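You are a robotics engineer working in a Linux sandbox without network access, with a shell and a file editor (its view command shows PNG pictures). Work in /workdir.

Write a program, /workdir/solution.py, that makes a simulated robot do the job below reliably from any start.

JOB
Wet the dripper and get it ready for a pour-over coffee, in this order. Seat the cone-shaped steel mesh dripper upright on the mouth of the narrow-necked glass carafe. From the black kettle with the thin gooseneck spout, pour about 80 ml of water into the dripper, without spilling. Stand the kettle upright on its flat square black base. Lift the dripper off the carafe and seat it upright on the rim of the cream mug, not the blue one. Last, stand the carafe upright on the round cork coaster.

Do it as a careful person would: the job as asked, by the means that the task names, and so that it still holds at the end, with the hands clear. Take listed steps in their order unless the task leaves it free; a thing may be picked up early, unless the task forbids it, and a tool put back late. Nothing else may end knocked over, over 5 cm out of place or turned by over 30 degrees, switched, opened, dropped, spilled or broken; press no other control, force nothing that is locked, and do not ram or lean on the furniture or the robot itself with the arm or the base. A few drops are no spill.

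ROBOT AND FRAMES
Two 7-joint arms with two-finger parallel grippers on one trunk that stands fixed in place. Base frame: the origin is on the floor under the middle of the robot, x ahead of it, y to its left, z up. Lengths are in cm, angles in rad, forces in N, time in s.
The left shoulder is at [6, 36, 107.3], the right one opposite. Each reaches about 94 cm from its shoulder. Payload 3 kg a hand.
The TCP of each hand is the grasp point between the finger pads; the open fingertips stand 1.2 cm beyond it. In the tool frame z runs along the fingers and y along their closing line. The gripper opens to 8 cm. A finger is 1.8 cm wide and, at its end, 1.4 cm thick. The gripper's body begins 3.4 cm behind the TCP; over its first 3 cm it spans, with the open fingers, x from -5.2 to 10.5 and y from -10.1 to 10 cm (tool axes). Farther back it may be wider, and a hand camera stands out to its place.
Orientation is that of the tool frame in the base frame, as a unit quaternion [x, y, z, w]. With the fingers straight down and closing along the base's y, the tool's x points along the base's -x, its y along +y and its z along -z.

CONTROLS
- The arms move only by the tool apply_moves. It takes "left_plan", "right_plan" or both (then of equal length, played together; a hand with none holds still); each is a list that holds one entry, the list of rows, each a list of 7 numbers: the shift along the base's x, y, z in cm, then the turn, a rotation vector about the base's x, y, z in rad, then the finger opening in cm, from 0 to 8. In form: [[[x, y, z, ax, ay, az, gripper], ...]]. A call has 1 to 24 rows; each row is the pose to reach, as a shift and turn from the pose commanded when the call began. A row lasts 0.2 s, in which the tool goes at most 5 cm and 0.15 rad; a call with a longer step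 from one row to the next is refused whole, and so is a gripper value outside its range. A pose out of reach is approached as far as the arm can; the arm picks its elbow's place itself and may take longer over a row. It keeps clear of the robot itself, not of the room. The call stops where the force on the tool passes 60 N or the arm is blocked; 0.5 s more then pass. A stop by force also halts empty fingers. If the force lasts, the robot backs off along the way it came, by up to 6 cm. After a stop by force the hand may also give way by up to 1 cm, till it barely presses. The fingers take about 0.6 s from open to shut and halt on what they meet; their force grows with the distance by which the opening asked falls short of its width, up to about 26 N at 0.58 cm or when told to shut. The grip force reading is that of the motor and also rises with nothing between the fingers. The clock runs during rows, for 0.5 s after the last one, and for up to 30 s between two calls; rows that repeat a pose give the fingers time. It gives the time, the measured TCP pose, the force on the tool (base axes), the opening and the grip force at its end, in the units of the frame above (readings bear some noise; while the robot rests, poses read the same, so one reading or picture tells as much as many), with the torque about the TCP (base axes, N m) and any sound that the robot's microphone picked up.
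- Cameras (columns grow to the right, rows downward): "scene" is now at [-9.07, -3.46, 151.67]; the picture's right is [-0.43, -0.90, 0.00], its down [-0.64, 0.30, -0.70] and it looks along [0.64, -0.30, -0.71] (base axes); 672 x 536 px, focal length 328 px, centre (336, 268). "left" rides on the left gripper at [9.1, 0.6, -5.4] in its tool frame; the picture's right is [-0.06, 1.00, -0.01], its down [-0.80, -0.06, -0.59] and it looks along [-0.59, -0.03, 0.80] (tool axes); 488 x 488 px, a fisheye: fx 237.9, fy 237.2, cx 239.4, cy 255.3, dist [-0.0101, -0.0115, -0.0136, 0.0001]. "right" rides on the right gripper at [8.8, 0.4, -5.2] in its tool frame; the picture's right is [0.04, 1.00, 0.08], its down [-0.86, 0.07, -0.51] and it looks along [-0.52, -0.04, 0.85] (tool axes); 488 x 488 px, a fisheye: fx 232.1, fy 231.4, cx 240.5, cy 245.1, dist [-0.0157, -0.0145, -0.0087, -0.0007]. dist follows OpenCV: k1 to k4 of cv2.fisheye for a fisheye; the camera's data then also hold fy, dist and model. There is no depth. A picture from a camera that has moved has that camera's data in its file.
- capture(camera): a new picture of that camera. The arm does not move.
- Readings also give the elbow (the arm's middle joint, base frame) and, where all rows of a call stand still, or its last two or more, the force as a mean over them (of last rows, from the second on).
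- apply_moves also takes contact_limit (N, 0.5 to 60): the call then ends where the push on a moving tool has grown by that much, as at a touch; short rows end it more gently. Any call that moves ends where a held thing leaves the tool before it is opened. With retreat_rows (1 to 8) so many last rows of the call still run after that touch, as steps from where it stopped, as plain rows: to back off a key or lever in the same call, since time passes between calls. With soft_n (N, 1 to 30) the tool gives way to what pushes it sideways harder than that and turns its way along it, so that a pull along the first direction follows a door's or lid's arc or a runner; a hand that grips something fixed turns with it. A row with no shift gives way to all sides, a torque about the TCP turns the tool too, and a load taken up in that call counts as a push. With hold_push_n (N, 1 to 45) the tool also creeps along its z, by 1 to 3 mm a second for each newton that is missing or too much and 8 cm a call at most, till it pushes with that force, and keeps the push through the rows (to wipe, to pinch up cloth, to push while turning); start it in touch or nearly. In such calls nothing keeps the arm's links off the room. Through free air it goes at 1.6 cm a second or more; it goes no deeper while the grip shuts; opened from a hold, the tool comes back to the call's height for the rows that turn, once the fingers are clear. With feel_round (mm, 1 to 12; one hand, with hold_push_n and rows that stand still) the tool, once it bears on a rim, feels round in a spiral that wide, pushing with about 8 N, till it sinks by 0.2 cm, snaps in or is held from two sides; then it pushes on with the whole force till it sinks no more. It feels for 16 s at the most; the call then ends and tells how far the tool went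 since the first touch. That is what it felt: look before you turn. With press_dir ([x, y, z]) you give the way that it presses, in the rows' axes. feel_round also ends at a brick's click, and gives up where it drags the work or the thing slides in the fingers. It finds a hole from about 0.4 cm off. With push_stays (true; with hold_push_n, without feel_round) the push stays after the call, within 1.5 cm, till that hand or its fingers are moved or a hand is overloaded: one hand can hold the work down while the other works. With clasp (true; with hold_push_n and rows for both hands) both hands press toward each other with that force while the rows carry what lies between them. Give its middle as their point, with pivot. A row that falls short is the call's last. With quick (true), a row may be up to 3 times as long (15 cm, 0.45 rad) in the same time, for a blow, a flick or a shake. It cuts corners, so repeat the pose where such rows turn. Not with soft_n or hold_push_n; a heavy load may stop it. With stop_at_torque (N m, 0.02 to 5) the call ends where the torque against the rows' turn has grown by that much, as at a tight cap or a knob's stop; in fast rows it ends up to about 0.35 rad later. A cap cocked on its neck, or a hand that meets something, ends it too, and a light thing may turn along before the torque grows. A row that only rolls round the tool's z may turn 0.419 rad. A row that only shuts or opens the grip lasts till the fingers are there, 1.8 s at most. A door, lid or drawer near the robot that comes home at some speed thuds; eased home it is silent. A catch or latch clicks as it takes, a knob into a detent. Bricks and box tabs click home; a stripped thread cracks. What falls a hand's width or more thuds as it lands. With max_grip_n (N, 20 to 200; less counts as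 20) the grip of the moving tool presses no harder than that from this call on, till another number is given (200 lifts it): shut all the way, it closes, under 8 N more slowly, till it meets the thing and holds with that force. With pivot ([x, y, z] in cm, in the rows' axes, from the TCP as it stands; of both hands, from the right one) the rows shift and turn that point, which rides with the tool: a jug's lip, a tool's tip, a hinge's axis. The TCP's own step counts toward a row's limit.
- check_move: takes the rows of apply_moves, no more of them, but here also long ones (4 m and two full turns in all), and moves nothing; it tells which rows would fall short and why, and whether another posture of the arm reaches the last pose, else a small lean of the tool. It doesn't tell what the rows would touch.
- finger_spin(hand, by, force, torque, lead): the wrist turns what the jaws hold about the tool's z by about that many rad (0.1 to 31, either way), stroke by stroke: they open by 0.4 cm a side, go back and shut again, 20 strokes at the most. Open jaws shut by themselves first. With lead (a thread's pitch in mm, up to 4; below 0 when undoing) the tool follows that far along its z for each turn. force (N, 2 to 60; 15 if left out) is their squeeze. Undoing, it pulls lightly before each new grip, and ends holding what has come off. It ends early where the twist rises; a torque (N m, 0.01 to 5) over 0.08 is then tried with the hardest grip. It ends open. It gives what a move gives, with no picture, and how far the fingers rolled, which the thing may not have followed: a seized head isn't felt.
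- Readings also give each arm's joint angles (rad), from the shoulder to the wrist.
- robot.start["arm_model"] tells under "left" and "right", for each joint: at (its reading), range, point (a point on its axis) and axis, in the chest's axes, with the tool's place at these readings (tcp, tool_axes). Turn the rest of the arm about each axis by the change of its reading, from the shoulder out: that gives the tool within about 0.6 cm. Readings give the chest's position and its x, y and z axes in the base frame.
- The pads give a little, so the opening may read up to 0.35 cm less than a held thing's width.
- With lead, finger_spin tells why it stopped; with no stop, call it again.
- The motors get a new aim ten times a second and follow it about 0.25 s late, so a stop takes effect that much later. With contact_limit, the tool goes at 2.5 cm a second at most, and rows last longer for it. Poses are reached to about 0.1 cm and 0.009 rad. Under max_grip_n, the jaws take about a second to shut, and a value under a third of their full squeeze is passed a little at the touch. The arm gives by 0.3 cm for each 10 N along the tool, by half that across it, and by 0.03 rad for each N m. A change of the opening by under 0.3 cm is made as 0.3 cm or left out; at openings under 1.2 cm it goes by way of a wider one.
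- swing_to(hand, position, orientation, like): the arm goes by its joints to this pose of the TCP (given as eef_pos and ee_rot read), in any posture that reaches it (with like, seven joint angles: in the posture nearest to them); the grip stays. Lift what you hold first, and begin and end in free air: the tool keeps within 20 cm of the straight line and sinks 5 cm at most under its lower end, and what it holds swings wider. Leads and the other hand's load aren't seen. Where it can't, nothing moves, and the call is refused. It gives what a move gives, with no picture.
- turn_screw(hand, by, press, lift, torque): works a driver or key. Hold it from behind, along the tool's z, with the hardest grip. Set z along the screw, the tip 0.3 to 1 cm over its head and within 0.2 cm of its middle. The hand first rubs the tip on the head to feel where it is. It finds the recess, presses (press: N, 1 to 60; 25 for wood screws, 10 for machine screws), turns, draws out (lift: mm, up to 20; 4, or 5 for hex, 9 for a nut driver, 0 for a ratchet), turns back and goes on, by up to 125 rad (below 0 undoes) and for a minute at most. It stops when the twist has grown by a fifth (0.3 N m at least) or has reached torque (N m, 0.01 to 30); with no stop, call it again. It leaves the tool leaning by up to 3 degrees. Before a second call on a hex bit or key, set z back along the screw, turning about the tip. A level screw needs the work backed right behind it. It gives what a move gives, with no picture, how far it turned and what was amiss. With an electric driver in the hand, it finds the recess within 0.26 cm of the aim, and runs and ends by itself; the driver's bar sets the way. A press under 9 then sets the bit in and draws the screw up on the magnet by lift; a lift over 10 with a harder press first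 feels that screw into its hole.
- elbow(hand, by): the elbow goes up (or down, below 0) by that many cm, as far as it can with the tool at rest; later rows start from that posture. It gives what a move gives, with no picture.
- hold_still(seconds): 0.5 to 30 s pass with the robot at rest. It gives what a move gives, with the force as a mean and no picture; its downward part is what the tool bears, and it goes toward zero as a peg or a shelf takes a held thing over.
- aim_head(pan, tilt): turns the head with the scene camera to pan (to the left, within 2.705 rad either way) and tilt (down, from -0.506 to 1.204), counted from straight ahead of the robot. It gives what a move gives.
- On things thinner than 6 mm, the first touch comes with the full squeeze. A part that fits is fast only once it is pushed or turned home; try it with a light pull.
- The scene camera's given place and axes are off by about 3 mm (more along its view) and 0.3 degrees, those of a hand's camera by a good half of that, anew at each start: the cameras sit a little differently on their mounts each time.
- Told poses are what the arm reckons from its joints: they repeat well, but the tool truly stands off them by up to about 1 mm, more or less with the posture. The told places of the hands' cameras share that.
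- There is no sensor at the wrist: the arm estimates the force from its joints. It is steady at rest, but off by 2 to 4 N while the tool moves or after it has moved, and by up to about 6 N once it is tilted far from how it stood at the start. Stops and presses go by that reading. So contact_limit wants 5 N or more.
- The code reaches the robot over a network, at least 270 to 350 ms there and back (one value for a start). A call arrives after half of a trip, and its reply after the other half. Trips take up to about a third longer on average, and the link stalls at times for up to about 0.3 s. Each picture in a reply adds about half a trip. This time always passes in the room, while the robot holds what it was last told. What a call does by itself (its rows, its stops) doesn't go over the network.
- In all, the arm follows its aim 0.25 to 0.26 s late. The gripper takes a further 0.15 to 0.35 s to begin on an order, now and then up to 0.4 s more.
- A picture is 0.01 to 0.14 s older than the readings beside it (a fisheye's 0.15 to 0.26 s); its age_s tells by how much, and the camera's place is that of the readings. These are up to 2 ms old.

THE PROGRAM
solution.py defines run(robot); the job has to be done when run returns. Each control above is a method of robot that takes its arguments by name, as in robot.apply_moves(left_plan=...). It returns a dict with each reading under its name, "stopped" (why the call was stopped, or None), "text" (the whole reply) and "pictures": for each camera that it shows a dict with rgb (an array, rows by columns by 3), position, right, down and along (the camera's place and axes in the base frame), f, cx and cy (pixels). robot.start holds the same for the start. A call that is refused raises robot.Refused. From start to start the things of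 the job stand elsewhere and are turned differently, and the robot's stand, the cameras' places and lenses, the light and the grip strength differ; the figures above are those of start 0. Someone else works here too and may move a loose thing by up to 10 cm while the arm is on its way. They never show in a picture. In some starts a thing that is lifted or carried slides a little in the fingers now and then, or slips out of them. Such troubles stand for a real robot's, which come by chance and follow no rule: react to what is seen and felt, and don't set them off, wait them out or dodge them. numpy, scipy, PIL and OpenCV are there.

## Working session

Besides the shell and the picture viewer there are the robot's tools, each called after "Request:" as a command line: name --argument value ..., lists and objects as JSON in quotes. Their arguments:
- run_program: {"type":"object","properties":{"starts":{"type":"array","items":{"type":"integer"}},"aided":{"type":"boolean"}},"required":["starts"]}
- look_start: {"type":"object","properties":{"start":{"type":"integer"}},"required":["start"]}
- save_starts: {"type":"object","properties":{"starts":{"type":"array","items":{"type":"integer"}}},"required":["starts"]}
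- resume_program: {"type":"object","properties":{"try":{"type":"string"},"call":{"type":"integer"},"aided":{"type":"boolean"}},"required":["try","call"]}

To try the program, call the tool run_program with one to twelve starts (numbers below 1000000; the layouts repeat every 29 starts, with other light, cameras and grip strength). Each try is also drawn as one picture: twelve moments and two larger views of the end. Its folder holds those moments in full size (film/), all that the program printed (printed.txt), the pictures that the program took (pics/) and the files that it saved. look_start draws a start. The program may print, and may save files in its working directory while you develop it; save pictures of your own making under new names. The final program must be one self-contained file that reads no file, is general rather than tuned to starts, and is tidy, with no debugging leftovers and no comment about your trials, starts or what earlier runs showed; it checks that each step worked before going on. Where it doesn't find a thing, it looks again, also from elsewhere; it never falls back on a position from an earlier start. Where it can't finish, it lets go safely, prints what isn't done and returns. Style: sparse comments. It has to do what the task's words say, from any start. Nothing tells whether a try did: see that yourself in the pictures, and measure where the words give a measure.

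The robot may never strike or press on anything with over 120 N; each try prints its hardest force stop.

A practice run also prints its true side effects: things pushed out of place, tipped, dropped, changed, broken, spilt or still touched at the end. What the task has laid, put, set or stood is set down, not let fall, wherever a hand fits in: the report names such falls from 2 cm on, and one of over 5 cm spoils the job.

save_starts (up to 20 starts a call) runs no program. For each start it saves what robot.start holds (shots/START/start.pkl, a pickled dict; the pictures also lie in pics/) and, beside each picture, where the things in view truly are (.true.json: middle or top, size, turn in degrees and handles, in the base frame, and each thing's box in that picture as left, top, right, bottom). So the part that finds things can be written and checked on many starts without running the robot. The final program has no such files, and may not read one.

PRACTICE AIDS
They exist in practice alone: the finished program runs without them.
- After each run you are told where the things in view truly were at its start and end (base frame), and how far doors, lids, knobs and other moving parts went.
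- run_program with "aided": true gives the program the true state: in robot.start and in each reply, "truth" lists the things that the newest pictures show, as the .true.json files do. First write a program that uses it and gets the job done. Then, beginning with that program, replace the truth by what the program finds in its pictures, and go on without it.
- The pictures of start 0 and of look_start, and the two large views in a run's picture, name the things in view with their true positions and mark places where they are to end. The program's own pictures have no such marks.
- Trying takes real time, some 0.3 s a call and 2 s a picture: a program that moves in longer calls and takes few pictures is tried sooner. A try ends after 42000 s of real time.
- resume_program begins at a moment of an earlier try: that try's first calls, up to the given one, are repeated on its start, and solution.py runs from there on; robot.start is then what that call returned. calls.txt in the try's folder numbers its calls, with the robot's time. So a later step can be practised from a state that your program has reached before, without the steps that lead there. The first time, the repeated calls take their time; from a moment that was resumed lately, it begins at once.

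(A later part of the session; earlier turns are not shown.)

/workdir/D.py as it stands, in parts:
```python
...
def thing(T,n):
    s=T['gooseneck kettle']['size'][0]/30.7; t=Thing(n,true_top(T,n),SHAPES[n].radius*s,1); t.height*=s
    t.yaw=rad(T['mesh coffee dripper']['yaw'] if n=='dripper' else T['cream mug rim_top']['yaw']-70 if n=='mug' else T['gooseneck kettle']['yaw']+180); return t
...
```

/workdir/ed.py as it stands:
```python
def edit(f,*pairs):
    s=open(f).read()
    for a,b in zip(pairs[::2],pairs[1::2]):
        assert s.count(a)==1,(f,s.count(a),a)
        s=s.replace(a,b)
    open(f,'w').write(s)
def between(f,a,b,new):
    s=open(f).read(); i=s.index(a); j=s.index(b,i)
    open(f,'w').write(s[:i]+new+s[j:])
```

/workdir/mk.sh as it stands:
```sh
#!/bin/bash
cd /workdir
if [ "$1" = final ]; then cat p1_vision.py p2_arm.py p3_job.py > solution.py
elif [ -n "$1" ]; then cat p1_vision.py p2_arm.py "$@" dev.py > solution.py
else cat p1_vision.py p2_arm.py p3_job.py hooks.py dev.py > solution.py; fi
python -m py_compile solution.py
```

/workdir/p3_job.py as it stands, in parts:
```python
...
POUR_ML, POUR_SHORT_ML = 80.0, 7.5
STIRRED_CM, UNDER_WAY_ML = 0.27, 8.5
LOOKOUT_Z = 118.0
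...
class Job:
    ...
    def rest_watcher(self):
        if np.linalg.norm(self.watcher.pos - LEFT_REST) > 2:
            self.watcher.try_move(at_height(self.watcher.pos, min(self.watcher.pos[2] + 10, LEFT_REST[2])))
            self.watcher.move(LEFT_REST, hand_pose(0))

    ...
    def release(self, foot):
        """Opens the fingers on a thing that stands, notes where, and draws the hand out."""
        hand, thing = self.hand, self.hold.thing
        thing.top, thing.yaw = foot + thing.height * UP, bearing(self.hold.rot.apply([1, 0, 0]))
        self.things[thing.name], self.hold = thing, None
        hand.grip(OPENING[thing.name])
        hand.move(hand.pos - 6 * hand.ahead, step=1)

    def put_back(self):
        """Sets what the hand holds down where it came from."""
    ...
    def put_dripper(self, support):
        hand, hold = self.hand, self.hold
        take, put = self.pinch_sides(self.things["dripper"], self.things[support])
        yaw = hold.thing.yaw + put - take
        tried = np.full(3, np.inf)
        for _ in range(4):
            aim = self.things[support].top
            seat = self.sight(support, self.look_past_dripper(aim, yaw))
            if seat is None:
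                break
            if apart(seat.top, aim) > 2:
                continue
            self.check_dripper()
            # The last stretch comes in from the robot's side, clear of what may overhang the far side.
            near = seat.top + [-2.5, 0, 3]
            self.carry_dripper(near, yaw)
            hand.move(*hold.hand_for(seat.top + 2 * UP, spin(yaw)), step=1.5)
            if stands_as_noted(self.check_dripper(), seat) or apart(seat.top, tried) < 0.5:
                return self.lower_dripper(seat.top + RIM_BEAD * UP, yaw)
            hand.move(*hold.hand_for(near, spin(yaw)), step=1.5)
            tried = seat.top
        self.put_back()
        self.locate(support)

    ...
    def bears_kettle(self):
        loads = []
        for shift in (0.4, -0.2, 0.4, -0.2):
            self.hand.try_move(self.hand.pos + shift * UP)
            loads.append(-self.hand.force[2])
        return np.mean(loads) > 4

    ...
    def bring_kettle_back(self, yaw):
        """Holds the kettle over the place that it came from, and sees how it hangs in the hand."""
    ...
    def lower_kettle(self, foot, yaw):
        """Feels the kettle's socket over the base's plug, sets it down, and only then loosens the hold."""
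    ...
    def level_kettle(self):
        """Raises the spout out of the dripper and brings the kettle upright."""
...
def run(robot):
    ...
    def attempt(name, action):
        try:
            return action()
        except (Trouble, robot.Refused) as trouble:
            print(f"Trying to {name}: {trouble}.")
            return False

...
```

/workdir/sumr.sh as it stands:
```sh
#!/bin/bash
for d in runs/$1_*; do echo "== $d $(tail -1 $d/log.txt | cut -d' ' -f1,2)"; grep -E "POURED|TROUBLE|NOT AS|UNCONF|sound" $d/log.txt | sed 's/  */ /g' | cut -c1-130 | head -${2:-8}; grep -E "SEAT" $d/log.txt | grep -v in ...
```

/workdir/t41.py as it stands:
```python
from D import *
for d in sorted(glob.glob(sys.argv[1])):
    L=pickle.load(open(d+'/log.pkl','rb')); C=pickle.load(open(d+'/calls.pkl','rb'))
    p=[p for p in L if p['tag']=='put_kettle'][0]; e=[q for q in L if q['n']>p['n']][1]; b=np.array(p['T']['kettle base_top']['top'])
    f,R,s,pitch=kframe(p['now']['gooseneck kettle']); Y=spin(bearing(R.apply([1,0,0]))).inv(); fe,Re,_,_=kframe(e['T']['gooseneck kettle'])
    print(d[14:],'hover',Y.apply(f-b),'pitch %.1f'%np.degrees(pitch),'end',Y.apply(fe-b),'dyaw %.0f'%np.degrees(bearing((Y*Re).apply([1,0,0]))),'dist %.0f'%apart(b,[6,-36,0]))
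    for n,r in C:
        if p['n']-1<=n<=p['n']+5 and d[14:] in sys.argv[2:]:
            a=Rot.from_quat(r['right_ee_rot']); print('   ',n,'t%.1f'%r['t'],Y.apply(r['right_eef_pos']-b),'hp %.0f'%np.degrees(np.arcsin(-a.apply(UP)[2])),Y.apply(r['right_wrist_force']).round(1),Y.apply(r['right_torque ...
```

Request:
run_program --starts '[204,207,210,211,212,213,214,215,216,217]' --aided true

```text
start 204: the program ran to its end; ended at 457 s after 295 calls; force stops 0; side effects: none; picture: runs/023_start204/film.png
truly, at the start (base frame, cm): mesh coffee dripper middle [48.8, 8.6, 78.0], turned 88.0 degrees; carafe mouth top [59.8, -27.5, 91.2], turned -95.0 degrees; gooseneck kettle middle [67.9, -53.0, 81.5], turned -138.0 degrees; kettle base top [90.3, -52.9, 76.9], turned -85.0 degrees; cream mug rim top [56.4, -14.6, 83.8], turned -16.0 degrees; glass carafe middle [59.8, -27.5, 82.9], turned -95.0 degrees; coaster top [46.3, -17.9, 75.0], turned -102.0 degrees; press lever middle [73.8, -1.0, 98.7], turned to -0.0 degrees (shut 0.0, open 110.0); press piston middle [77.0, 5.4, 91.3], slid to -0.0 (shut -0.1, open 8.5); brew cylinder middle [76.8, 5.0, 90.0], turned -117.0 degrees; filter basket middle [76.1, 7.5, 85.9], turned 115.0 degrees; mug middle [56.5, -16.5, 79.1], turned -86.0 degrees; kettle lid middle [66.9, -53.9, 89.7], turned -138.0 degrees; lever espresso press middle [75.0, 1.3, 87.9], turned -117.0 degrees; cut glass bowl middle [74.7, 2.8, 78.4], turned -85.0 degrees; coaster middle [46.3, -17.9, 74.7], turned -102.0 degrees
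truly, at the end (base frame, cm): mesh coffee dripper middle [56.1, -13.2, 87.3], turned 97.0 degrees; carafe mouth top [46.2, -18.0, 91.8], turned -125.0 degrees; gooseneck kettle middle [91.9, -53.1, 83.9], turned -178.0 degrees; kettle base top [90.3, -52.9, 76.9], turned -85.0 degrees; cream mug rim top [56.4, -14.7, 83.8], turned -16.0 degrees; glass carafe middle [46.2, -18.0, 83.4], turned -125.0 degrees; coaster top [46.3, -17.9, 75.0], turned -102.0 degrees
truly, parts that move: press lever turns from 0 (shut) to 110 (open) degrees: -0 at the start, -0 to -0 on the way, -0 at the end; press piston slides from -1 (shut) to 85 (open) mm: -0 at the start, -0 to -0 on the way, -0 at the end; grinder knob turns from 0 (shut) to 60 (open) degrees: 0 at the start, 0 to 0 on the way, 0 at the end; temperature dial turns from 0 (shut) to 240 (open) degrees: 180 at the start, 180 to 180 on the way, 180 at the end; kettle switch turns from 0 (shut) to 14 (open) degrees: 0 at the start, 0 to 0 on the way, 0 at the end; zip slider slides from 0 (shut) to 228 (open) mm: 0 at the start, 0 to 0 on the way, 0 at the end
Trying to seat the dripper on the carafe: the dripper is no longer where it was.
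Poured about 82 ml.
Done.

start 207: the program ran to its end; ended at 425 s after 277 calls; force stops 0; side effects: none; picture: runs/023_start207/film.png
truly, at the start (base frame, cm): mesh coffee dripper middle [39.5, -3.5, 77.8], turned 27.0 degrees; carafe mouth top [45.3, -42.4, 91.3], turned -97.0 degrees; gooseneck kettle middle [47.6, -70.8, 81.4], turned -149.0 degrees; kettle base top [70.4, -75.1, 76.8], turned -97.0 degrees; cream mug rim top [45.0, -31.2, 83.7], turned -44.0 degrees; glass carafe middle [45.3, -42.4, 82.8], turned -97.0 degrees; coaster top [32.9, -30.6, 74.8], turned -91.0 degrees; mug middle [44.3, -32.9, 79.0], turned -114.0 degrees; press lever middle [62.8, -22.7, 98.9], turned to -0.0 degrees (shut 0.0, open 110.0); coaster middle [32.9, -30.6, 74.5], turned -91.0 degrees; coffee tamper middle [35.6, -60.7, 76.9], turned -97.0 degrees; kettle lid middle [46.4, -71.6, 89.7], turned -149.0 degrees; long spoon middle [35.1, -52.7, 74.9], turned -57.0 degrees; tamping mat middle [34.2, -58.8, 74.4], turned -107.0 degrees; coffee leveller middle [32.0, -64.8, 76.5], turned -97.0 degrees; cream pot lid middle [54.2, -52.8, 78.1], turned -126.0 degrees
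truly, at the end (base frame, cm): mesh coffee dripper middle [45.3, -29.6, 87.3], turned 83.0 degrees; carafe mouth top [33.0, -30.8, 91.9], turned -107.0 degrees; gooseneck kettle middle [72.0, -75.5, 83.9], turned 165.0 degrees; cream mug rim top [45.0, -31.2, 83.7], turned -44.0 degrees; glass carafe middle [33.0, -30.8, 83.4], turned -107.0 degrees; coaster top [32.9, -30.6, 74.8], turned -91.0 degrees; press lever middle [62.8, -22.7, 98.9], turned to -0.0 degrees (shut 0.0, open 110.0); mug middle [44.3, -32.9, 79.0], turned -114.0 degrees; press piston middle [67.0, -16.7, 91.4], slid to -0.0 (shut -0.1, open 8.6)
truly, parts that move: press lever turns from 0 (shut) to 110 (open) degrees: -0 at the start, -0 to -0 on the way, -0 at the end; press piston slides from -1 (shut) to 86 (open) mm: -0 at the start, -0 to -0 on the way, -0 at the end; mill crank turns from 0 (shut) to 360 (open) degrees: -0 at the start, -0 to -0 on the way, -0 at the end; kitchen scale tare button slides from 0 (shut) to 2 (open) mm: -0 at the start, -0 to -0 on the way, -0 at the end; case lid turns from 0 (shut) to 105 (open) degrees: -0 at the start, -0 to -0 on the way, -0 at the end; zip slider slides from 0 (shut) to 232 (open) mm: 0 at the start, 0 to 0 on the way, 0 at the end; kettle switch turns from 0 (shut) to 14 (open) degrees: 0 at the start, 0 to 0 on the way, 0 at the end; temperature dial turns from 0 (shut) to 240 (open) degrees: 180 at the start, 180 to 180 on the way, 180 at the end
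Poured about 75 ml.
Done.

start 210: the program ran to its end; ended at 430 s after 265 calls; force stops 0; side effects: none; picture: runs/023_start210/film.png
truly, at the start (base frame, cm): mesh coffee dripper middle [42.4, 12.4, 77.6], turned -137.0 degrees; carafe mouth top [52.9, -30.0, 90.8], turned -80.0 degrees; gooseneck kettle middle [62.8, -55.0, 81.1], turned -136.0 degrees; kettle base top [84.8, -56.5, 76.6], turned -86.0 degrees; cream mug rim top [52.7, -15.6, 83.4], turned -12.0 degrees; glass carafe middle [52.9, -30.0, 82.5], turned -80.0 degrees; coaster top [41.6, -17.8, 74.7], turned -32.0 degrees; press lever middle [68.4, -7.2, 98.2], turned to -0.0 degrees (shut 0.0, open 110.0); press piston middle [71.3, -0.7, 90.9], slid to -0.0 (shut -0.1, open 8.4); brew cylinder middle [71.2, -1.0, 89.6], turned -114.0 degrees; filter basket middle [70.3, 1.3, 85.5], turned 117.0 degrees; lever espresso press middle [69.5, -4.9, 87.5], turned -115.0 degrees; mug middle [53.0, -17.4, 78.8], turned -82.0 degrees; kettle lid middle [61.8, -56.0, 89.3], turned -136.0 degrees; cut glass bowl middle [70.4, -0.8, 77.8], turned -86.0 degrees; coffee tamper middle [48.6, -47.8, 76.5], turned -86.0 degrees
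truly, at the end (base frame, cm): mesh coffee dripper middle [51.9, -14.3, 86.9], turned 130.0 degrees; carafe mouth top [41.5, -17.9, 91.4], turned -91.0 degrees; gooseneck kettle middle [86.0, -56.4, 83.6], turned -180.0 degrees; cream mug rim top [52.7, -15.6, 83.4], turned -12.0 degrees; glass carafe middle [41.5, -17.9, 83.1], turned -91.0 degrees; coaster top [41.6, -17.8, 74.7], turned -32.0 degrees
truly, parts that move: press lever turns from 0 (shut) to 110 (open) degrees: -0 at the start, -0 to -0 on the way, -0 at the end; press piston slides from -1 (shut) to 84 (open) mm: -0 at the start, -0 to -0 on the way, -0 at the end; mill crank turns from 0 (shut) to 360 (open) degrees: -0 at the start, -0 to -0 on the way, -0 at the end; zip slider slides from 0 (shut) to 227 (open) mm: 0 at the start, 0 to 0 on the way, 0 at the end; grinder knob turns from 0 (shut) to 60 (open) degrees: 0 at the start, 0 to 0 on the way, 0 at the end; temperature dial turns from 0 (shut) to 240 (open) degrees: 180 at the start, 180 to 180 on the way, 180 at the end; kitchen scale tare button slides from 0 (shut) to 2 (open) mm: -0 at the start, -0 to -0 on the way, -0 at the end; kettle switch turns from 0 (shut) to 14 (open) degrees: 0 at the start, 0 to 0 on the way, 0 at the end
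Poured about 80 ml.
Done.

start 211: the program ran to its end; ended at 420 s after 276 calls; force stops 0; side effects: none; picture: runs/023_start211/film.png
truly, at the start (base frame, cm): mesh coffee dripper middle [41.3, 7.8, 76.5], turned -10.0 degrees; carafe mouth top [47.2, -38.2, 89.7], turned -112.0 degrees; gooseneck kettle middle [53.9, -63.6, 80.0], turned -145.0 degrees; kettle base top [74.9, -67.5, 75.4], turned -93.0 degrees; cream mug rim top [40.8, -9.9, 82.3], turned -65.0 degrees; glass carafe middle [47.2, -38.2, 81.4], turned -112.0 degrees; coaster top [36.0, -28.6, 73.6], turned -75.0 degrees; press lever middle [63.9, -16.5, 97.2], turned to -0.0 degrees (shut 0.0, open 110.0); press piston middle [67.5, -10.4, 89.8], slid to -0.0 (shut -0.1, open 8.5); brew cylinder middle [67.3, -10.7, 88.5], turned -120.0 degrees; filter basket middle [66.8, -8.2, 84.4], turned 111.0 degrees; kettle lid middle [52.7, -64.4, 88.2], turned -145.0 degrees; mug middle [39.5, -11.1, 77.6], turned -135.0 degrees; lever espresso press middle [65.3, -14.3, 86.5], turned -121.0 degrees; cut glass bowl middle [66.6, -10.4, 76.9], turned -93.0 degrees; mug middle [63.3, 10.1, 77.6], turned -133.0 degrees
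truly, at the end (base frame, cm): mesh coffee dripper middle [40.4, -8.3, 85.8], turned 106.0 degrees; carafe mouth top [36.0, -28.7, 90.3], turned -114.0 degrees; gooseneck kettle middle [76.5, -67.8, 82.5], turned 170.0 degrees; kettle base top [74.9, -67.5, 75.5], turned -93.0 degrees; cream mug rim top [40.8, -9.9, 82.3], turned -65.0 degrees; glass carafe middle [36.0, -28.7, 82.0], turned -114.0 degrees; coaster top [36.0, -28.6, 73.6], turned -75.0 degrees; press lever middle [63.9, -16.5, 97.2], turned to -0.0 degrees (shut 0.0, open 110.0)
truly, parts that move: press lever turns from 0 (shut) to 110 (open) degrees: -0 at the start, -0 to -0 on the way, -0 at the end; press piston slides from -1 (shut) to 85 (open) mm: -0 at the start, -0 to -0 on the way, -0 at the end; mill crank turns from 0 (shut) to 360 (open) degrees: -0 at the start, -0 to -0 on the way, -0 at the end; zip slider slides from 0 (shut) to 228 (open) mm: 0 at the start, 0 to 0 on the way, 0 at the end; case lid turns from 0 (shut) to 105 (open) degrees: -0 at the start, -0 to -0 on the way, -0 at the end; temperature dial turns from 0 (shut) to 240 (open) degrees: 180 at the start, 180 to 180 on the way, 180 at the end; kettle switch turns from 0 (shut) to 14 (open) degrees: 0 at the start, 0 to 0 on the way, 0 at the end; kitchen scale tare button slides from 0 (shut) to 2 (open) mm: -0 at the start, -0 to -0 on the way, -0 at the end
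Poured about 77 ml.
Done.

start 212: the program ran to its end; ended at 522 s after 327 calls; force stops 0; side effects: none; picture: runs/023_start212/film.png
truly, at the start (base frame, cm): mesh coffee dripper middle [46.9, 8.0, 76.4], turned 88.0 degrees; carafe mouth top [56.2, -34.2, 89.5], turned -100.0 degrees; gooseneck kettle middle [64.8, -60.5, 79.9], turned -152.0 degrees; kettle base top [86.1, -60.8, 75.3], turned -86.0 degrees; cream mug rim top [53.1, -22.1, 82.2], turned -8.0 degrees; glass carafe middle [56.2, -34.2, 81.2], turned -100.0 degrees; coaster top [43.5, -26.5, 73.4], turned -90.0 degrees; press lever middle [69.8, -11.6, 97.0], turned to -0.0 degrees (shut 0.0, open 110.0); press piston middle [72.7, -5.1, 89.6], slid to -0.0 (shut -0.1, open 8.4); brew cylinder middle [72.6, -5.5, 88.3], turned -114.0 degrees; filter basket middle [71.7, -3.1, 84.2], turned 117.0 degrees; lever espresso press middle [70.9, -9.3, 86.3], turned -115.0 degrees; cut glass bowl middle [71.8, -5.2, 76.7], turned -86.0 degrees; mug middle [66.3, 14.7, 77.5], turned -126.0 degrees; mill crank middle [81.3, 24.2, 88.1], turned to -0.0 degrees (shut 0.0, open 360.0); rubber cup pad middle [72.4, -5.8, 73.7], turned -115.0 degrees
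truly, at the end (base frame, cm): mesh coffee dripper middle [53.1, -20.5, 85.7], turned 90.0 degrees; carafe mouth top [43.2, -26.5, 90.1], turned -114.0 degrees; gooseneck kettle middle [87.6, -61.0, 82.3], turned 177.0 degrees; kettle base top [86.1, -60.8, 75.3], turned -86.0 degrees; cream mug rim top [53.1, -22.1, 82.2], turned -8.0 degrees; glass carafe middle [43.2, -26.5, 81.8], turned -114.0 degrees; coaster top [43.5, -26.5, 73.5], turned -90.0 degrees
truly, parts that move: press lever turns from 0 (shut) to 110 (open) degrees: -0 at the start, -0 to -0 on the way, -0 at the end; press piston slides from -1 (shut) to 84 (open) mm: -0 at the start, -0 to -0 on the way, -0 at the end; mill crank turns from 0 (shut) to 360 (open) degrees: -0 at the start, -0 to -0 on the way, -0 at the end; zip slider slides from 0 (shut) to 227 (open) mm: 0 at the start, 0 to 0 on the way, 0 at the end; temperature dial turns from 0 (shut) to 240 (open) degrees: 180 at the start, 180 to 180 on the way, 180 at the end; grinder knob turns from 0 (shut) to 60 (open) degrees: 0 at the start, 0 to 0 on the way, 0 at the end; kitchen scale tare button slides from 0 (shut) to 2 (open) mm: -0 at the start, -0 to -0 on the way, -0 at the end; kettle switch turns from 0 (shut) to 14 (open) degrees: 0 at the start, 0 to 0 on the way, 0 at the end
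Poured about 85 ml.
Done.

start 213: the program ran to its end; ended at 454 s after 295 calls; force stops 0; side effects: none; picture: runs/023_start213/film.png
truly, at the start (base frame, cm): mesh coffee dripper middle [33.8, 12.1, 79.2], turned -101.0 degrees; carafe mouth top [43.8, -27.9, 92.9], turned -100.0 degrees; gooseneck kettle middle [49.1, -56.7, 82.9], turned -150.0 degrees; kettle base top [72.0, -58.3, 78.1], turned -91.0 degrees; cream mug rim top [34.5, -4.7, 85.2], turned -92.0 degrees; glass carafe middle [43.8, -27.9, 84.3], turned -100.0 degrees; coaster top [31.7, -18.2, 76.2], turned -10.0 degrees; press lever middle [59.4, -6.0, 100.6], turned to -0.0 degrees (shut 0.0, open 110.0); kettle lid middle [47.9, -57.4, 91.3], turned -150.0 degrees; press piston middle [63.0, 0.5, 93.0], slid to -0.0 (shut -0.1, open 8.7); brew cylinder middle [62.8, 0.2, 91.6], turned -119.0 degrees; filter basket middle [62.1, 2.7, 87.4], turned 113.0 degrees; cream pot lid middle [56.6, -38.8, 79.5], turned -104.0 degrees; coffee tamper middle [35.4, -47.2, 78.2], turned -91.0 degrees; coffee leveller middle [32.2, -51.4, 77.7], turned -91.0 degrees; lever espresso press middle [60.7, -3.7, 89.5], turned -120.0 degrees
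truly, at the end (base frame, cm): mesh coffee dripper middle [32.7, -4.6, 88.9], turned -178.0 degrees; carafe mouth top [31.5, -18.4, 93.5], turned -100.0 degrees; gooseneck kettle middle [73.2, -58.2, 85.4], turned 177.0 degrees; kettle base top [72.0, -58.3, 78.1], turned -91.0 degrees; cream mug rim top [34.5, -4.7, 85.2], turned -92.0 degrees; glass carafe middle [31.5, -18.4, 84.9], turned -100.0 degrees; coaster top [31.7, -18.2, 76.2], turned -10.0 degrees; press lever middle [59.4, -6.0, 100.6], turned to -0.0 degrees (shut 0.0, open 110.0); cream pot lid middle [56.6, -38.8, 79.5], turned -104.0 degrees; coffee tamper middle [35.4, -47.2, 78.2], turned -91.0 degrees; long spoon middle [34.5, -36.4, 76.3], turned -60.0 degrees; kettle lid middle [71.8, -58.2, 93.9], turned 177.0 degrees; coffee leveller middle [32.2, -51.4, 77.7], turned -91.0 degrees
truly, parts that move: press lever turns from 0 (shut) to 110 (open) degrees: -0 at the start, -0 to -0 on the way, -0 at the end; press piston slides from -1 (shut) to 87 (open) mm: -0 at the start, -0 to -0 on the way, -0 at the end; temperature dial turns from 0 (shut) to 240 (open) degrees: 180 at the start, 180 to 180 on the way, 180 at the end; grinder knob turns from 0 (shut) to 60 (open) degrees: 0 at the start, 0 to 0 on the way, 0 at the end; mill crank turns from 0 (shut) to 360 (open) degrees: -0 at the start, -0 to -0 on the way, -0 at the end; case lid turns from 0 (shut) to 105 (open) degrees: -0 at the start, -0 to -0 on the way, -0 at the end; zip slider slides from 0 (shut) to 236 (open) mm: 0 at the start, 0 to 0 on the way, 0 at the end; kettle switch turns from 0 (shut) to 14 (open) degrees: 0 at the start, 0 to 0 on the way, 0 at the end
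Trying to seat the dripper on the carafe: the dripper is no longer where it was.
Poured about 84 ml.
Done.

start 214: the program ran to its end; ended at 439 s after 273 calls; force stops 0; side effects: none; picture: runs/023_start214/film.png
truly, at the start (base frame, cm): mesh coffee dripper middle [42.6, -2.7, 76.5], turned -36.0 degrees; carafe mouth top [54.0, -30.9, 89.7], turned -82.0 degrees; gooseneck kettle middle [61.6, -56.9, 80.0], turned -147.0 degrees; kettle base top [82.8, -57.8, 75.5], turned -88.0 degrees; cream mug rim top [52.5, -17.4, 82.3], turned -10.0 degrees; glass carafe middle [54.0, -30.9, 81.4], turned -82.0 degrees; coaster top [40.5, -21.0, 73.6], turned -74.0 degrees; press lever middle [67.6, -8.5, 97.0], turned to -0.0 degrees (shut 0.0, open 110.0); press piston middle [70.7, -2.1, 89.7], slid to -0.0 (shut -0.1, open 8.4); brew cylinder middle [70.5, -2.4, 88.4], turned -115.0 degrees; coffee tamper middle [47.0, -48.3, 75.4], turned -88.0 degrees; coffee leveller middle [44.3, -53.6, 75.1], turned -88.0 degrees; tamping mat middle [45.4, -47.4, 73.2], turned -98.0 degrees; long spoon middle [46.5, -39.4, 73.7], turned -48.0 degrees; kettle lid middle [60.4, -57.7, 88.1], turned -147.0 degrees; filter basket middle [69.7, 0.0, 84.4], turned 116.0 degrees
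truly, at the end (base frame, cm): mesh coffee dripper middle [53.3, -15.9, 85.8], turned 65.0 degrees; carafe mouth top [40.5, -21.0, 90.2], turned -101.0 degrees; gooseneck kettle middle [84.3, -57.9, 82.5], turned 179.0 degrees; cream mug rim top [52.5, -17.4, 82.3], turned -10.0 degrees; glass carafe middle [40.5, -21.0, 82.0], turned -101.0 degrees; coaster top [40.5, -21.0, 73.6], turned -74.0 degrees
truly, parts that move: press lever turns from 0 (shut) to 110 (open) degrees: -0 at the start, -0 to -0 on the way, -0 at the end; press piston slides from -1 (shut) to 84 (open) mm: -0 at the start, -0 to -0 on the way, -0 at the end; grinder knob turns from 0 (shut) to 60 (open) degrees: 0 at the start, 0 to 0 on the way, 0 at the end; zip slider slides from 0 (shut) to 226 (open) mm: 0 at the start, 0 to 0 on the way, 0 at the end; temperature dial turns from 0 (shut) to 240 (open) degrees: 180 at the start, 180 to 180 on the way, 180 at the end; kettle switch turns from 0 (shut) to 14 (open) degrees: 0 at the start, 0 to 0 on the way, 0 at the end
Poured about 82 ml.
Done.

start 215: the program ran to its end; ended at 459 s after 285 calls; force stops 0; side effects: none; picture: runs/023_start215/film.png
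truly, at the start (base frame, cm): mesh coffee dripper middle [43.3, 3.7, 76.8], turned -82.0 degrees; carafe mouth top [50.8, -26.9, 90.0], turned -103.0 degrees; gooseneck kettle middle [59.7, -52.1, 80.3], turned -149.0 degrees; kettle base top [81.1, -52.7, 75.8], turned -86.0 degrees; cream mug rim top [50.8, -12.6, 82.6], turned -29.0 degrees; glass carafe middle [50.8, -26.9, 81.7], turned -103.0 degrees; coaster top [36.8, -15.2, 73.9], turned -164.0 degrees; press lever middle [64.1, -3.7, 97.4], turned to -0.0 degrees (shut 0.0, open 110.0); kettle lid middle [58.5, -52.8, 88.5], turned -149.0 degrees; coffee leveller middle [42.3, -49.7, 75.5], turned -86.0 degrees; coffee tamper middle [44.8, -45.1, 75.8], turned -86.0 degrees; press piston middle [66.9, 2.8, 90.1], slid to -0.0 (shut -0.1, open 8.4); tamping mat middle [43.2, -43.7, 73.5], turned -96.0 degrees; brew cylinder middle [66.7, 2.4, 88.8], turned -113.0 degrees; long spoon middle [45.2, -36.3, 74.0], turned -66.0 degrees; mug middle [50.5, -14.4, 78.0], turned -99.0 degrees
truly, at the end (base frame, cm): mesh coffee dripper middle [49.7, -11.3, 86.2], turned 131.0 degrees; carafe mouth top [36.8, -15.2, 90.6], turned -113.0 degrees; gooseneck kettle middle [82.5, -52.7, 82.8], turned -178.0 degrees; cream mug rim top [50.8, -12.5, 82.6], turned -29.0 degrees; glass carafe middle [36.8, -15.2, 82.3], turned -113.0 degrees; coaster top [36.8, -15.2, 73.9], turned -164.0 degrees
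truly, parts that move: press lever turns from 0 (shut) to 110 (open) degrees: -0 at the start, -0 to -0 on the way, -0 at the end; press piston slides from -1 (shut) to 84 (open) mm: -0 at the start, -0 to -0 on the way, -0 at the end; grinder knob turns from 0 (shut) to 60 (open) degrees: 0 at the start, 0 to 0 on the way, 0 at the end; mill crank turns from 0 (shut) to 360 (open) degrees: -0 at the start, -0 to -0 on the way, -0 at the end; zip slider slides from 0 (shut) to 227 (open) mm: 0 at the start, 0 to 0 on the way, 0 at the end; temperature dial turns from 0 (shut) to 240 (open) degrees: 180 at the start, 180 to 180 on the way, 180 at the end; case lid turns from 0 (shut) to 105 (open) degrees: -0 at the start, -0 to -0 on the way, -0 at the end; kettle switch turns from 0 (shut) to 14 (open) degrees: 0 at the start, 0 to 0 on the way, 0 at the end
Trying to seat the dripper on the carafe: the dripper is no longer where it was.
Poured about 77 ml.
Done.

start 216: the program ran to its end; ended at 446 s after 277 calls; force stops 0; side effects: none; picture: runs/023_start216/film.png
truly, at the start (base frame, cm): mesh coffee dripper middle [41.2, 1.6, 80.8], turned -80.0 degrees; carafe mouth top [49.4, -35.0, 94.5], turned -106.0 degrees; gooseneck kettle middle [54.6, -63.6, 84.5], turned -148.0 degrees; kettle base top [77.9, -65.4, 79.8], turned -91.0 degrees; cream mug rim top [48.2, -20.6, 86.9], turned -34.0 degrees; glass carafe middle [49.4, -35.0, 85.9], turned -106.0 degrees; coaster top [35.4, -26.7, 77.8], turned -80.0 degrees; press lever middle [66.0, -11.9, 102.2], turned to -0.0 degrees (shut 0.0, open 110.0); press piston middle [70.3, -5.8, 94.6], slid to -0.0 (shut -0.1, open 8.7); brew cylinder middle [70.0, -6.2, 93.3],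 turned -125.0 degrees; filter basket middle [69.7, -3.6, 89.0], turned 106.0 degrees; lever espresso press middle [67.6, -9.7, 91.1], turned -126.0 degrees; kettle lid middle [53.4, -64.3, 92.9], turned -148.0 degrees; cut glass bowl middle [67.6, -6.7, 81.1], turned -91.0 degrees; coffee tamper middle [41.3, -54.4, 79.9], turned -91.0 degrees; mug middle [47.7, -22.4, 82.0], turned -104.0 degrees
truly, at the end (base frame, cm): mesh coffee dripper middle [47.2, -19.4, 90.5], turned 128.0 degrees; carafe mouth top [35.4, -26.8, 95.1], turned -126.0 degrees; gooseneck kettle middle [79.4, -65.5, 87.0], turned 174.0 degrees; kettle base top [77.9, -65.4, 79.8], turned -91.0 degrees; cream mug rim top [48.1, -20.6, 86.9], turned -34.0 degrees; glass carafe middle [35.4, -26.8, 86.5], turned -126.0 degrees; coaster top [35.4, -26.7, 77.8], turned -80.0 degrees; press lever middle [66.0, -11.9, 102.2], turned to -0.0 degrees (shut 0.0, open 110.0); cream pot lid middle [56.2, -46.0, 81.1], turned -100.0 degrees; coffee tamper middle [41.3, -54.4, 79.9], turned -91.0 degrees; mug middle [47.7, -22.4, 82.0], turned -104.0 degrees; long spoon middle [40.0, -46.2, 77.9], turned -51.0 degrees; cream pot middle [56.2, -46.0, 79.2], turned -100.0 degrees; tamping mat middle [39.6, -52.4, 77.3], turned -101.0 degrees; coffee leveller middle [38.0, -58.8, 79.4], turned -91.0 degrees
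truly, parts that move: press lever turns from 0 (shut) to 110 (open) degrees: -0 at the start, -0 to -0 on the way, -0 at the end; press piston slides from -1 (shut) to 87 (open) mm: -0 at the start, -0 to -0 on the way, -0 at the end; mill crank turns from 0 (shut) to 360 (open) degrees: -0 at the start, -0 to -0 on the way, -0 at the end; kettle switch turns from 0 (shut) to 14 (open) degrees: 0 at the start, 0 to 0 on the way, 0 at the end; zip slider slides from 0 (shut) to 236 (open) mm: 0 at the start, 0 to 0 on the way, 0 at the end; temperature dial turns from 0 (shut) to 240 (open) degrees: 180 at the start, 180 to 180 on the way, 180 at the end; grinder knob turns from 0 (shut) to 60 (open) degrees: 0 at the start, 0 to 0 on the way, 0 at the end
Poured about 80 ml.
Done.

start 217: the program ran to its end; ended at 422 s after 270 calls; force stops 0; side effects: none; picture: runs/023_start217/film.png
truly, at the start (base frame, cm): mesh coffee dripper middle [40.5, -4.6, 81.2], turned -110.0 degrees; carafe mouth top [55.5, -31.5, 95.0], turned -77.0 degrees; gooseneck kettle middle [66.8, -56.8, 84.9], turned -135.0 degrees; kettle base top [88.4, -57.2, 80.1], turned -84.0 degrees; cream mug rim top [52.8, -17.2, 87.3], turned -20.0 degrees; glass carafe middle [55.5, -31.5, 86.3], turned -77.0 degrees; coaster top [40.8, -21.7, 78.1], turned -97.0 degrees; press lever middle [69.3, -4.3, 102.8], turned to -0.0 degrees (shut 0.0, open 110.0); press piston middle [70.7, 3.0, 95.1], slid to -0.0 (shut -0.1, open 8.8); brew cylinder middle [70.6, 2.6, 93.8], turned -101.0 degrees; filter basket middle [69.2, 4.8, 89.5], turned 131.0 degrees; lever espresso press middle [69.8, -1.7, 91.6], turned -101.0 degrees; cut glass bowl middle [70.2, 0.0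, 81.6], turned -81.0 degrees; rubber cup pad middle [70.9, -0.6, 78.4], turned -109.0 degrees; mug middle [52.8, -19.1, 82.4], turned -90.0 degrees; mug middle [64.2, 21.1, 82.4], turned -124.0 degrees
truly, at the end (base frame, cm): mesh coffee dripper middle [51.5, -16.2, 91.0], turned 142.0 degrees; carafe mouth top [40.9, -21.7, 95.7], turned -97.0 degrees; gooseneck kettle middle [90.0, -57.2, 87.4], turned -179.0 degrees; cream mug rim top [52.8, -17.2, 87.3], turned -20.0 degrees; glass carafe middle [40.9, -21.7, 86.9], turned -97.0 degrees; coaster top [40.8, -21.7, 78.1], turned -97.0 degrees; coffee tamper middle [50.0, -50.1, 80.1], turned -84.0 degrees; coffee leveller middle [47.6, -55.0, 79.9], turned -84.0 degrees; long spoon middle [48.0, -42.9, 78.2], turned -44.0 degrees; tamping mat middle [48.4, -48.9, 77.7], turned -94.0 degrees
truly, parts that move: press lever turns from 0 (shut) to 110 (open) degrees: -0 at the start, -0 to -0 on the way, -0 at the end; press piston slides from -1 (shut) to 88 (open) mm: -0 at the start, -0 to -0 on the way, -0 at the end; temperature dial turns from 0 (shut) to 240 (open) degrees: 180 at the start, 180 to 180 on the way, 180 at the end; grinder knob turns from 0 (shut) to 60 (open) degrees: 0 at the start, 0 to 0 on the way, 0 at the end; zip slider slides from 0 (shut) to 239 (open) mm: 0 at the start, 0 to 0 on the way, 0 at the end; kettle switch turns from 0 (shut) to 14 (open) degrees: 0 at the start, 0 to 0 on the way, 0 at the end; case lid turns from 0 (shut) to 105 (open) degrees: -0 at the start, -0 to -0 on the way, -0 at the end
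Poured about 78 ml.
Done.
```

```bash
cd /workdir; ./sumr.sh 023 | grep -v "UNCONFIRMED dripper\|still_there"; python t41.py 'runs/023_*'; for s in 204 207 212; do grep -E "held kettle|SEAT kettle" runs/023_start$s/log.txt | sed 's/  */ /g' | cut -c1-200 | tail -4; done
```

```text
== runs/023_start204 #293 452s
#202 291s POURED 82.36 [83. 82. 82.] gauge 2.12 0.24 44.61
car:0.08 car:0.09 bas:0.27 mug:0.14 coa:0.13 bas:0.34 mug:0.16 coa:0.18 
== runs/023_start207 #275 419s
#48 102s NOT AS NOTED
#59 117s NOT AS NOTED
#183 260s POURED 75.09 [75. 75. 75.] gauge 2.14 0.24 41.43
car:0.16 car:0.15 bas:0.03 mug:0.03 coa:0.22 bas:0.03 mug:0.06 coa:0.20 
== runs/023_start210 #263 424s
#171 257s POURED 80.31 [80. 80. 80.] gauge 1.74 0.29 39.87
car:0.21 car:0.21 bas:0.18 mug:0.21 coa:0.12 bas:0.17 mug:0.23 coa:0.11 
== runs/023_start211 #274 415s
#182 250s POURED 77.28 [77. 77. 77.] gauge 1.69 0.25 45.91
car:0.31 car:0.33 bas:0.20 mug:0.09 coa:0.10 bas:0.24 mug:0.09 coa:0.12 
== runs/023_start212 #325 517s
#189 266s POURED 84.97 [87. 84. 85. 85.] gauge 1.63 0.23 35.58
#199 291s UNCONFIRMED base [0.24 0.1 0.13] q0.97 
car:0.21 car:0.23 bas:0.18 mug:0.17 coa:0.32 bas:0.27 mug:0.18 coa:0.32 
== runs/023_start213 #293 449s
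#190 274s POURED 84.18 [84. 84. 84.] gauge 1.59 0.28 45.87
#234 353s NOT AS NOTED
car:0.11 car:0.14 bas:0.23 mug:0.35 coa:0.23 bas:0.24 mug:0.34 coa:0.25 
== runs/023_start214 #271 433s
#179 264s POURED 82.15 [82. 82. 82.] gauge 1.70 0.25 40.83
car:0.04 car:0.08 bas:0.14 mug:0.18 coa:0.02 bas:0.15 mug:0.22 coa:0.02 
== runs/023_start215 #283 454s
#191 287s POURED 76.60 [77. 77. 76.] gauge 1.93 0.32 43.12
car:0.06 car:0.08 bas:0.18 mug:0.10 coa:0.10 bas:0.12 mug:0.10 coa:0.10 
== runs/023_start216 #275 438s
#183 268s POURED 80.05 [82. 80. 80.] gauge 1.57 0.32 38.23
car:0.15 car:0.17 bas:0.12 mug:0.15 coa:0.12 bas:0.09 mug:0.15 coa:0.13 
== runs/023_start217 #268 416s
#176 250s POURED 77.50 [79. 77. 78. 78.] gauge 2.05 0.30 40.64
car:0.09 car:0.10 bas:0.07 mug:0.10 coa:0.05 bas:0.15 mug:0.06 coa:0.05 
204 hover [ 0.22 -0.16 10.02] pitch -0.5 end [ 0.2  -0.26 -0.06] dyaw -0 dist 86
207 hover [0.24 0.1  9.82] pitch -0.6 end [ 0.31  0.03 -0.07] dyaw -0 dist 75
210 hover [-0.07  0.   10.07] pitch -0.5 end [-0.13  0.09 -0.02] dyaw 0 dist 81
211 hover [ 0.17 -0.15  9.95] pitch -0.5 end [ 0.3  -0.03  0.06] dyaw 1 dist 76
212 hover [ 0.12 -0.14  9.89] pitch 0.4 end [-22.36  -1.15  -2.42] dyaw 28 dist 84
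213 hover [-0.19 -0.03 10.1 ] pitch -0.7 end [-0.21  0.15  0.02] dyaw 1 dist 70
214 hover [-0.08 -0.09 10.14] pitch 0.5 end [ 0.18 -0.07  0.03] dyaw -1 dist 80
215 hover [ 0.18 -0.04  9.96] pitch -0.9 end [ 0.07 -0.05 -0.02] dyaw 0 dist 77
216 hover [ 0.25 -0.21 10.  ] pitch -0.7 end [ 0.1   0.07 -0.08] dyaw 1 dist 78
217 hover [ 0.08 -0.12  9.92] pitch 0.1 end [ 0.19 -0.02 -0.08] dyaw -0 dist 85
#99 202s held kettle [-0.18 -0.04 -0.56] [0.1 3.5 0.2] 0.93 shift 0.88 err [-0.08 0.86 0.43] fit [-0.02 0.47 0.5 ] 11
#209 311s held kettle [-0.27 -0. -0.02] [ 0.1 2.8 -0. ] 0.81 shift 1.03 err [0.03 0.12 0.27] fit [ 0.03 0.11 -0.03] 2
#223 337s SEAT kettle base 0.27 true [ 0.26 -0.25]
#285 442s SEAT kettle base 0.34 true [ 0.26 -0.25]
#100 189s held kettle [ 0.57 -0.03 -0.31] [ 0.2 0.5 -0. ] 0.76 shift 0.66 err [ 0.19 0.01 -0. ] fit [ 0.19 -0.69 0.09] 9
#191 281s held kettle [-0.22 0.01 0. ] [ 0. 0.5 -0.1] 0.79 shift 0.24 err [-0.05 -0.14 -0.04] fit [ 0.11 -0.17 -0.02] 1
#205 307s SEAT kettle base 0.03 true [ 0.29 -0.05]
#267 409s SEAT kettle base 0.03 true [ 0.29 -0.05]
#222 335s SEAT kettle base inf true [-22.4 -0.28]
#241 367s held kettle [-0.41 -0. 0.18] [ 0.1 8.7 -0. ] 0.80 shift 3.48 err [0.52 0.17 1.37] fit [0.1 0.19 0.09] 8
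#255 395s SEAT kettle base 0.18 true [ 0.17 -0.13]
#317 504s SEAT kettle base 0.27 true [ 0.17 -0.13]
```

```bash
cd /workdir && python - <<'E'
from ed import *
edit('p3_job.py',"""        hand, thing = self.hand, self.hold.thing
        if thing.name == "kettle" and self.bears_kettle():
            self.bring_kettle_back(thing.yaw)
            self.lower_kettle(thing.foot, thing.yaw)
""","""        hand, thing = self.hand, self.hold.thing
        if thing.name == "kettle":
            self.level_kettle()
            if self.bears_kettle():
                self.bring_kettle_back(thing.yaw)
                self.lower_kettle(thing.foot, thing.yaw)
""",
"""        hand, hold = self.hand, self.hold
        self.level_kettle()
        self.rest_watcher()
""","""        hand, hold = self.hand, self.hold
        self.rest_watcher()
""",
"except (Trouble, robot.Refused) as trouble:","except (Trouble, robot.Refused, ValueError, cv2.error) as trouble:",
"STIRRED_CM, UNDER_WAY_ML = 0.27, 8.5","STIRRED_CM, UNDER_WAY_ML = 0.27, 7.5")
E
./mk.sh final; cp solution.py final_v2.py
```

```text
(no output)
```

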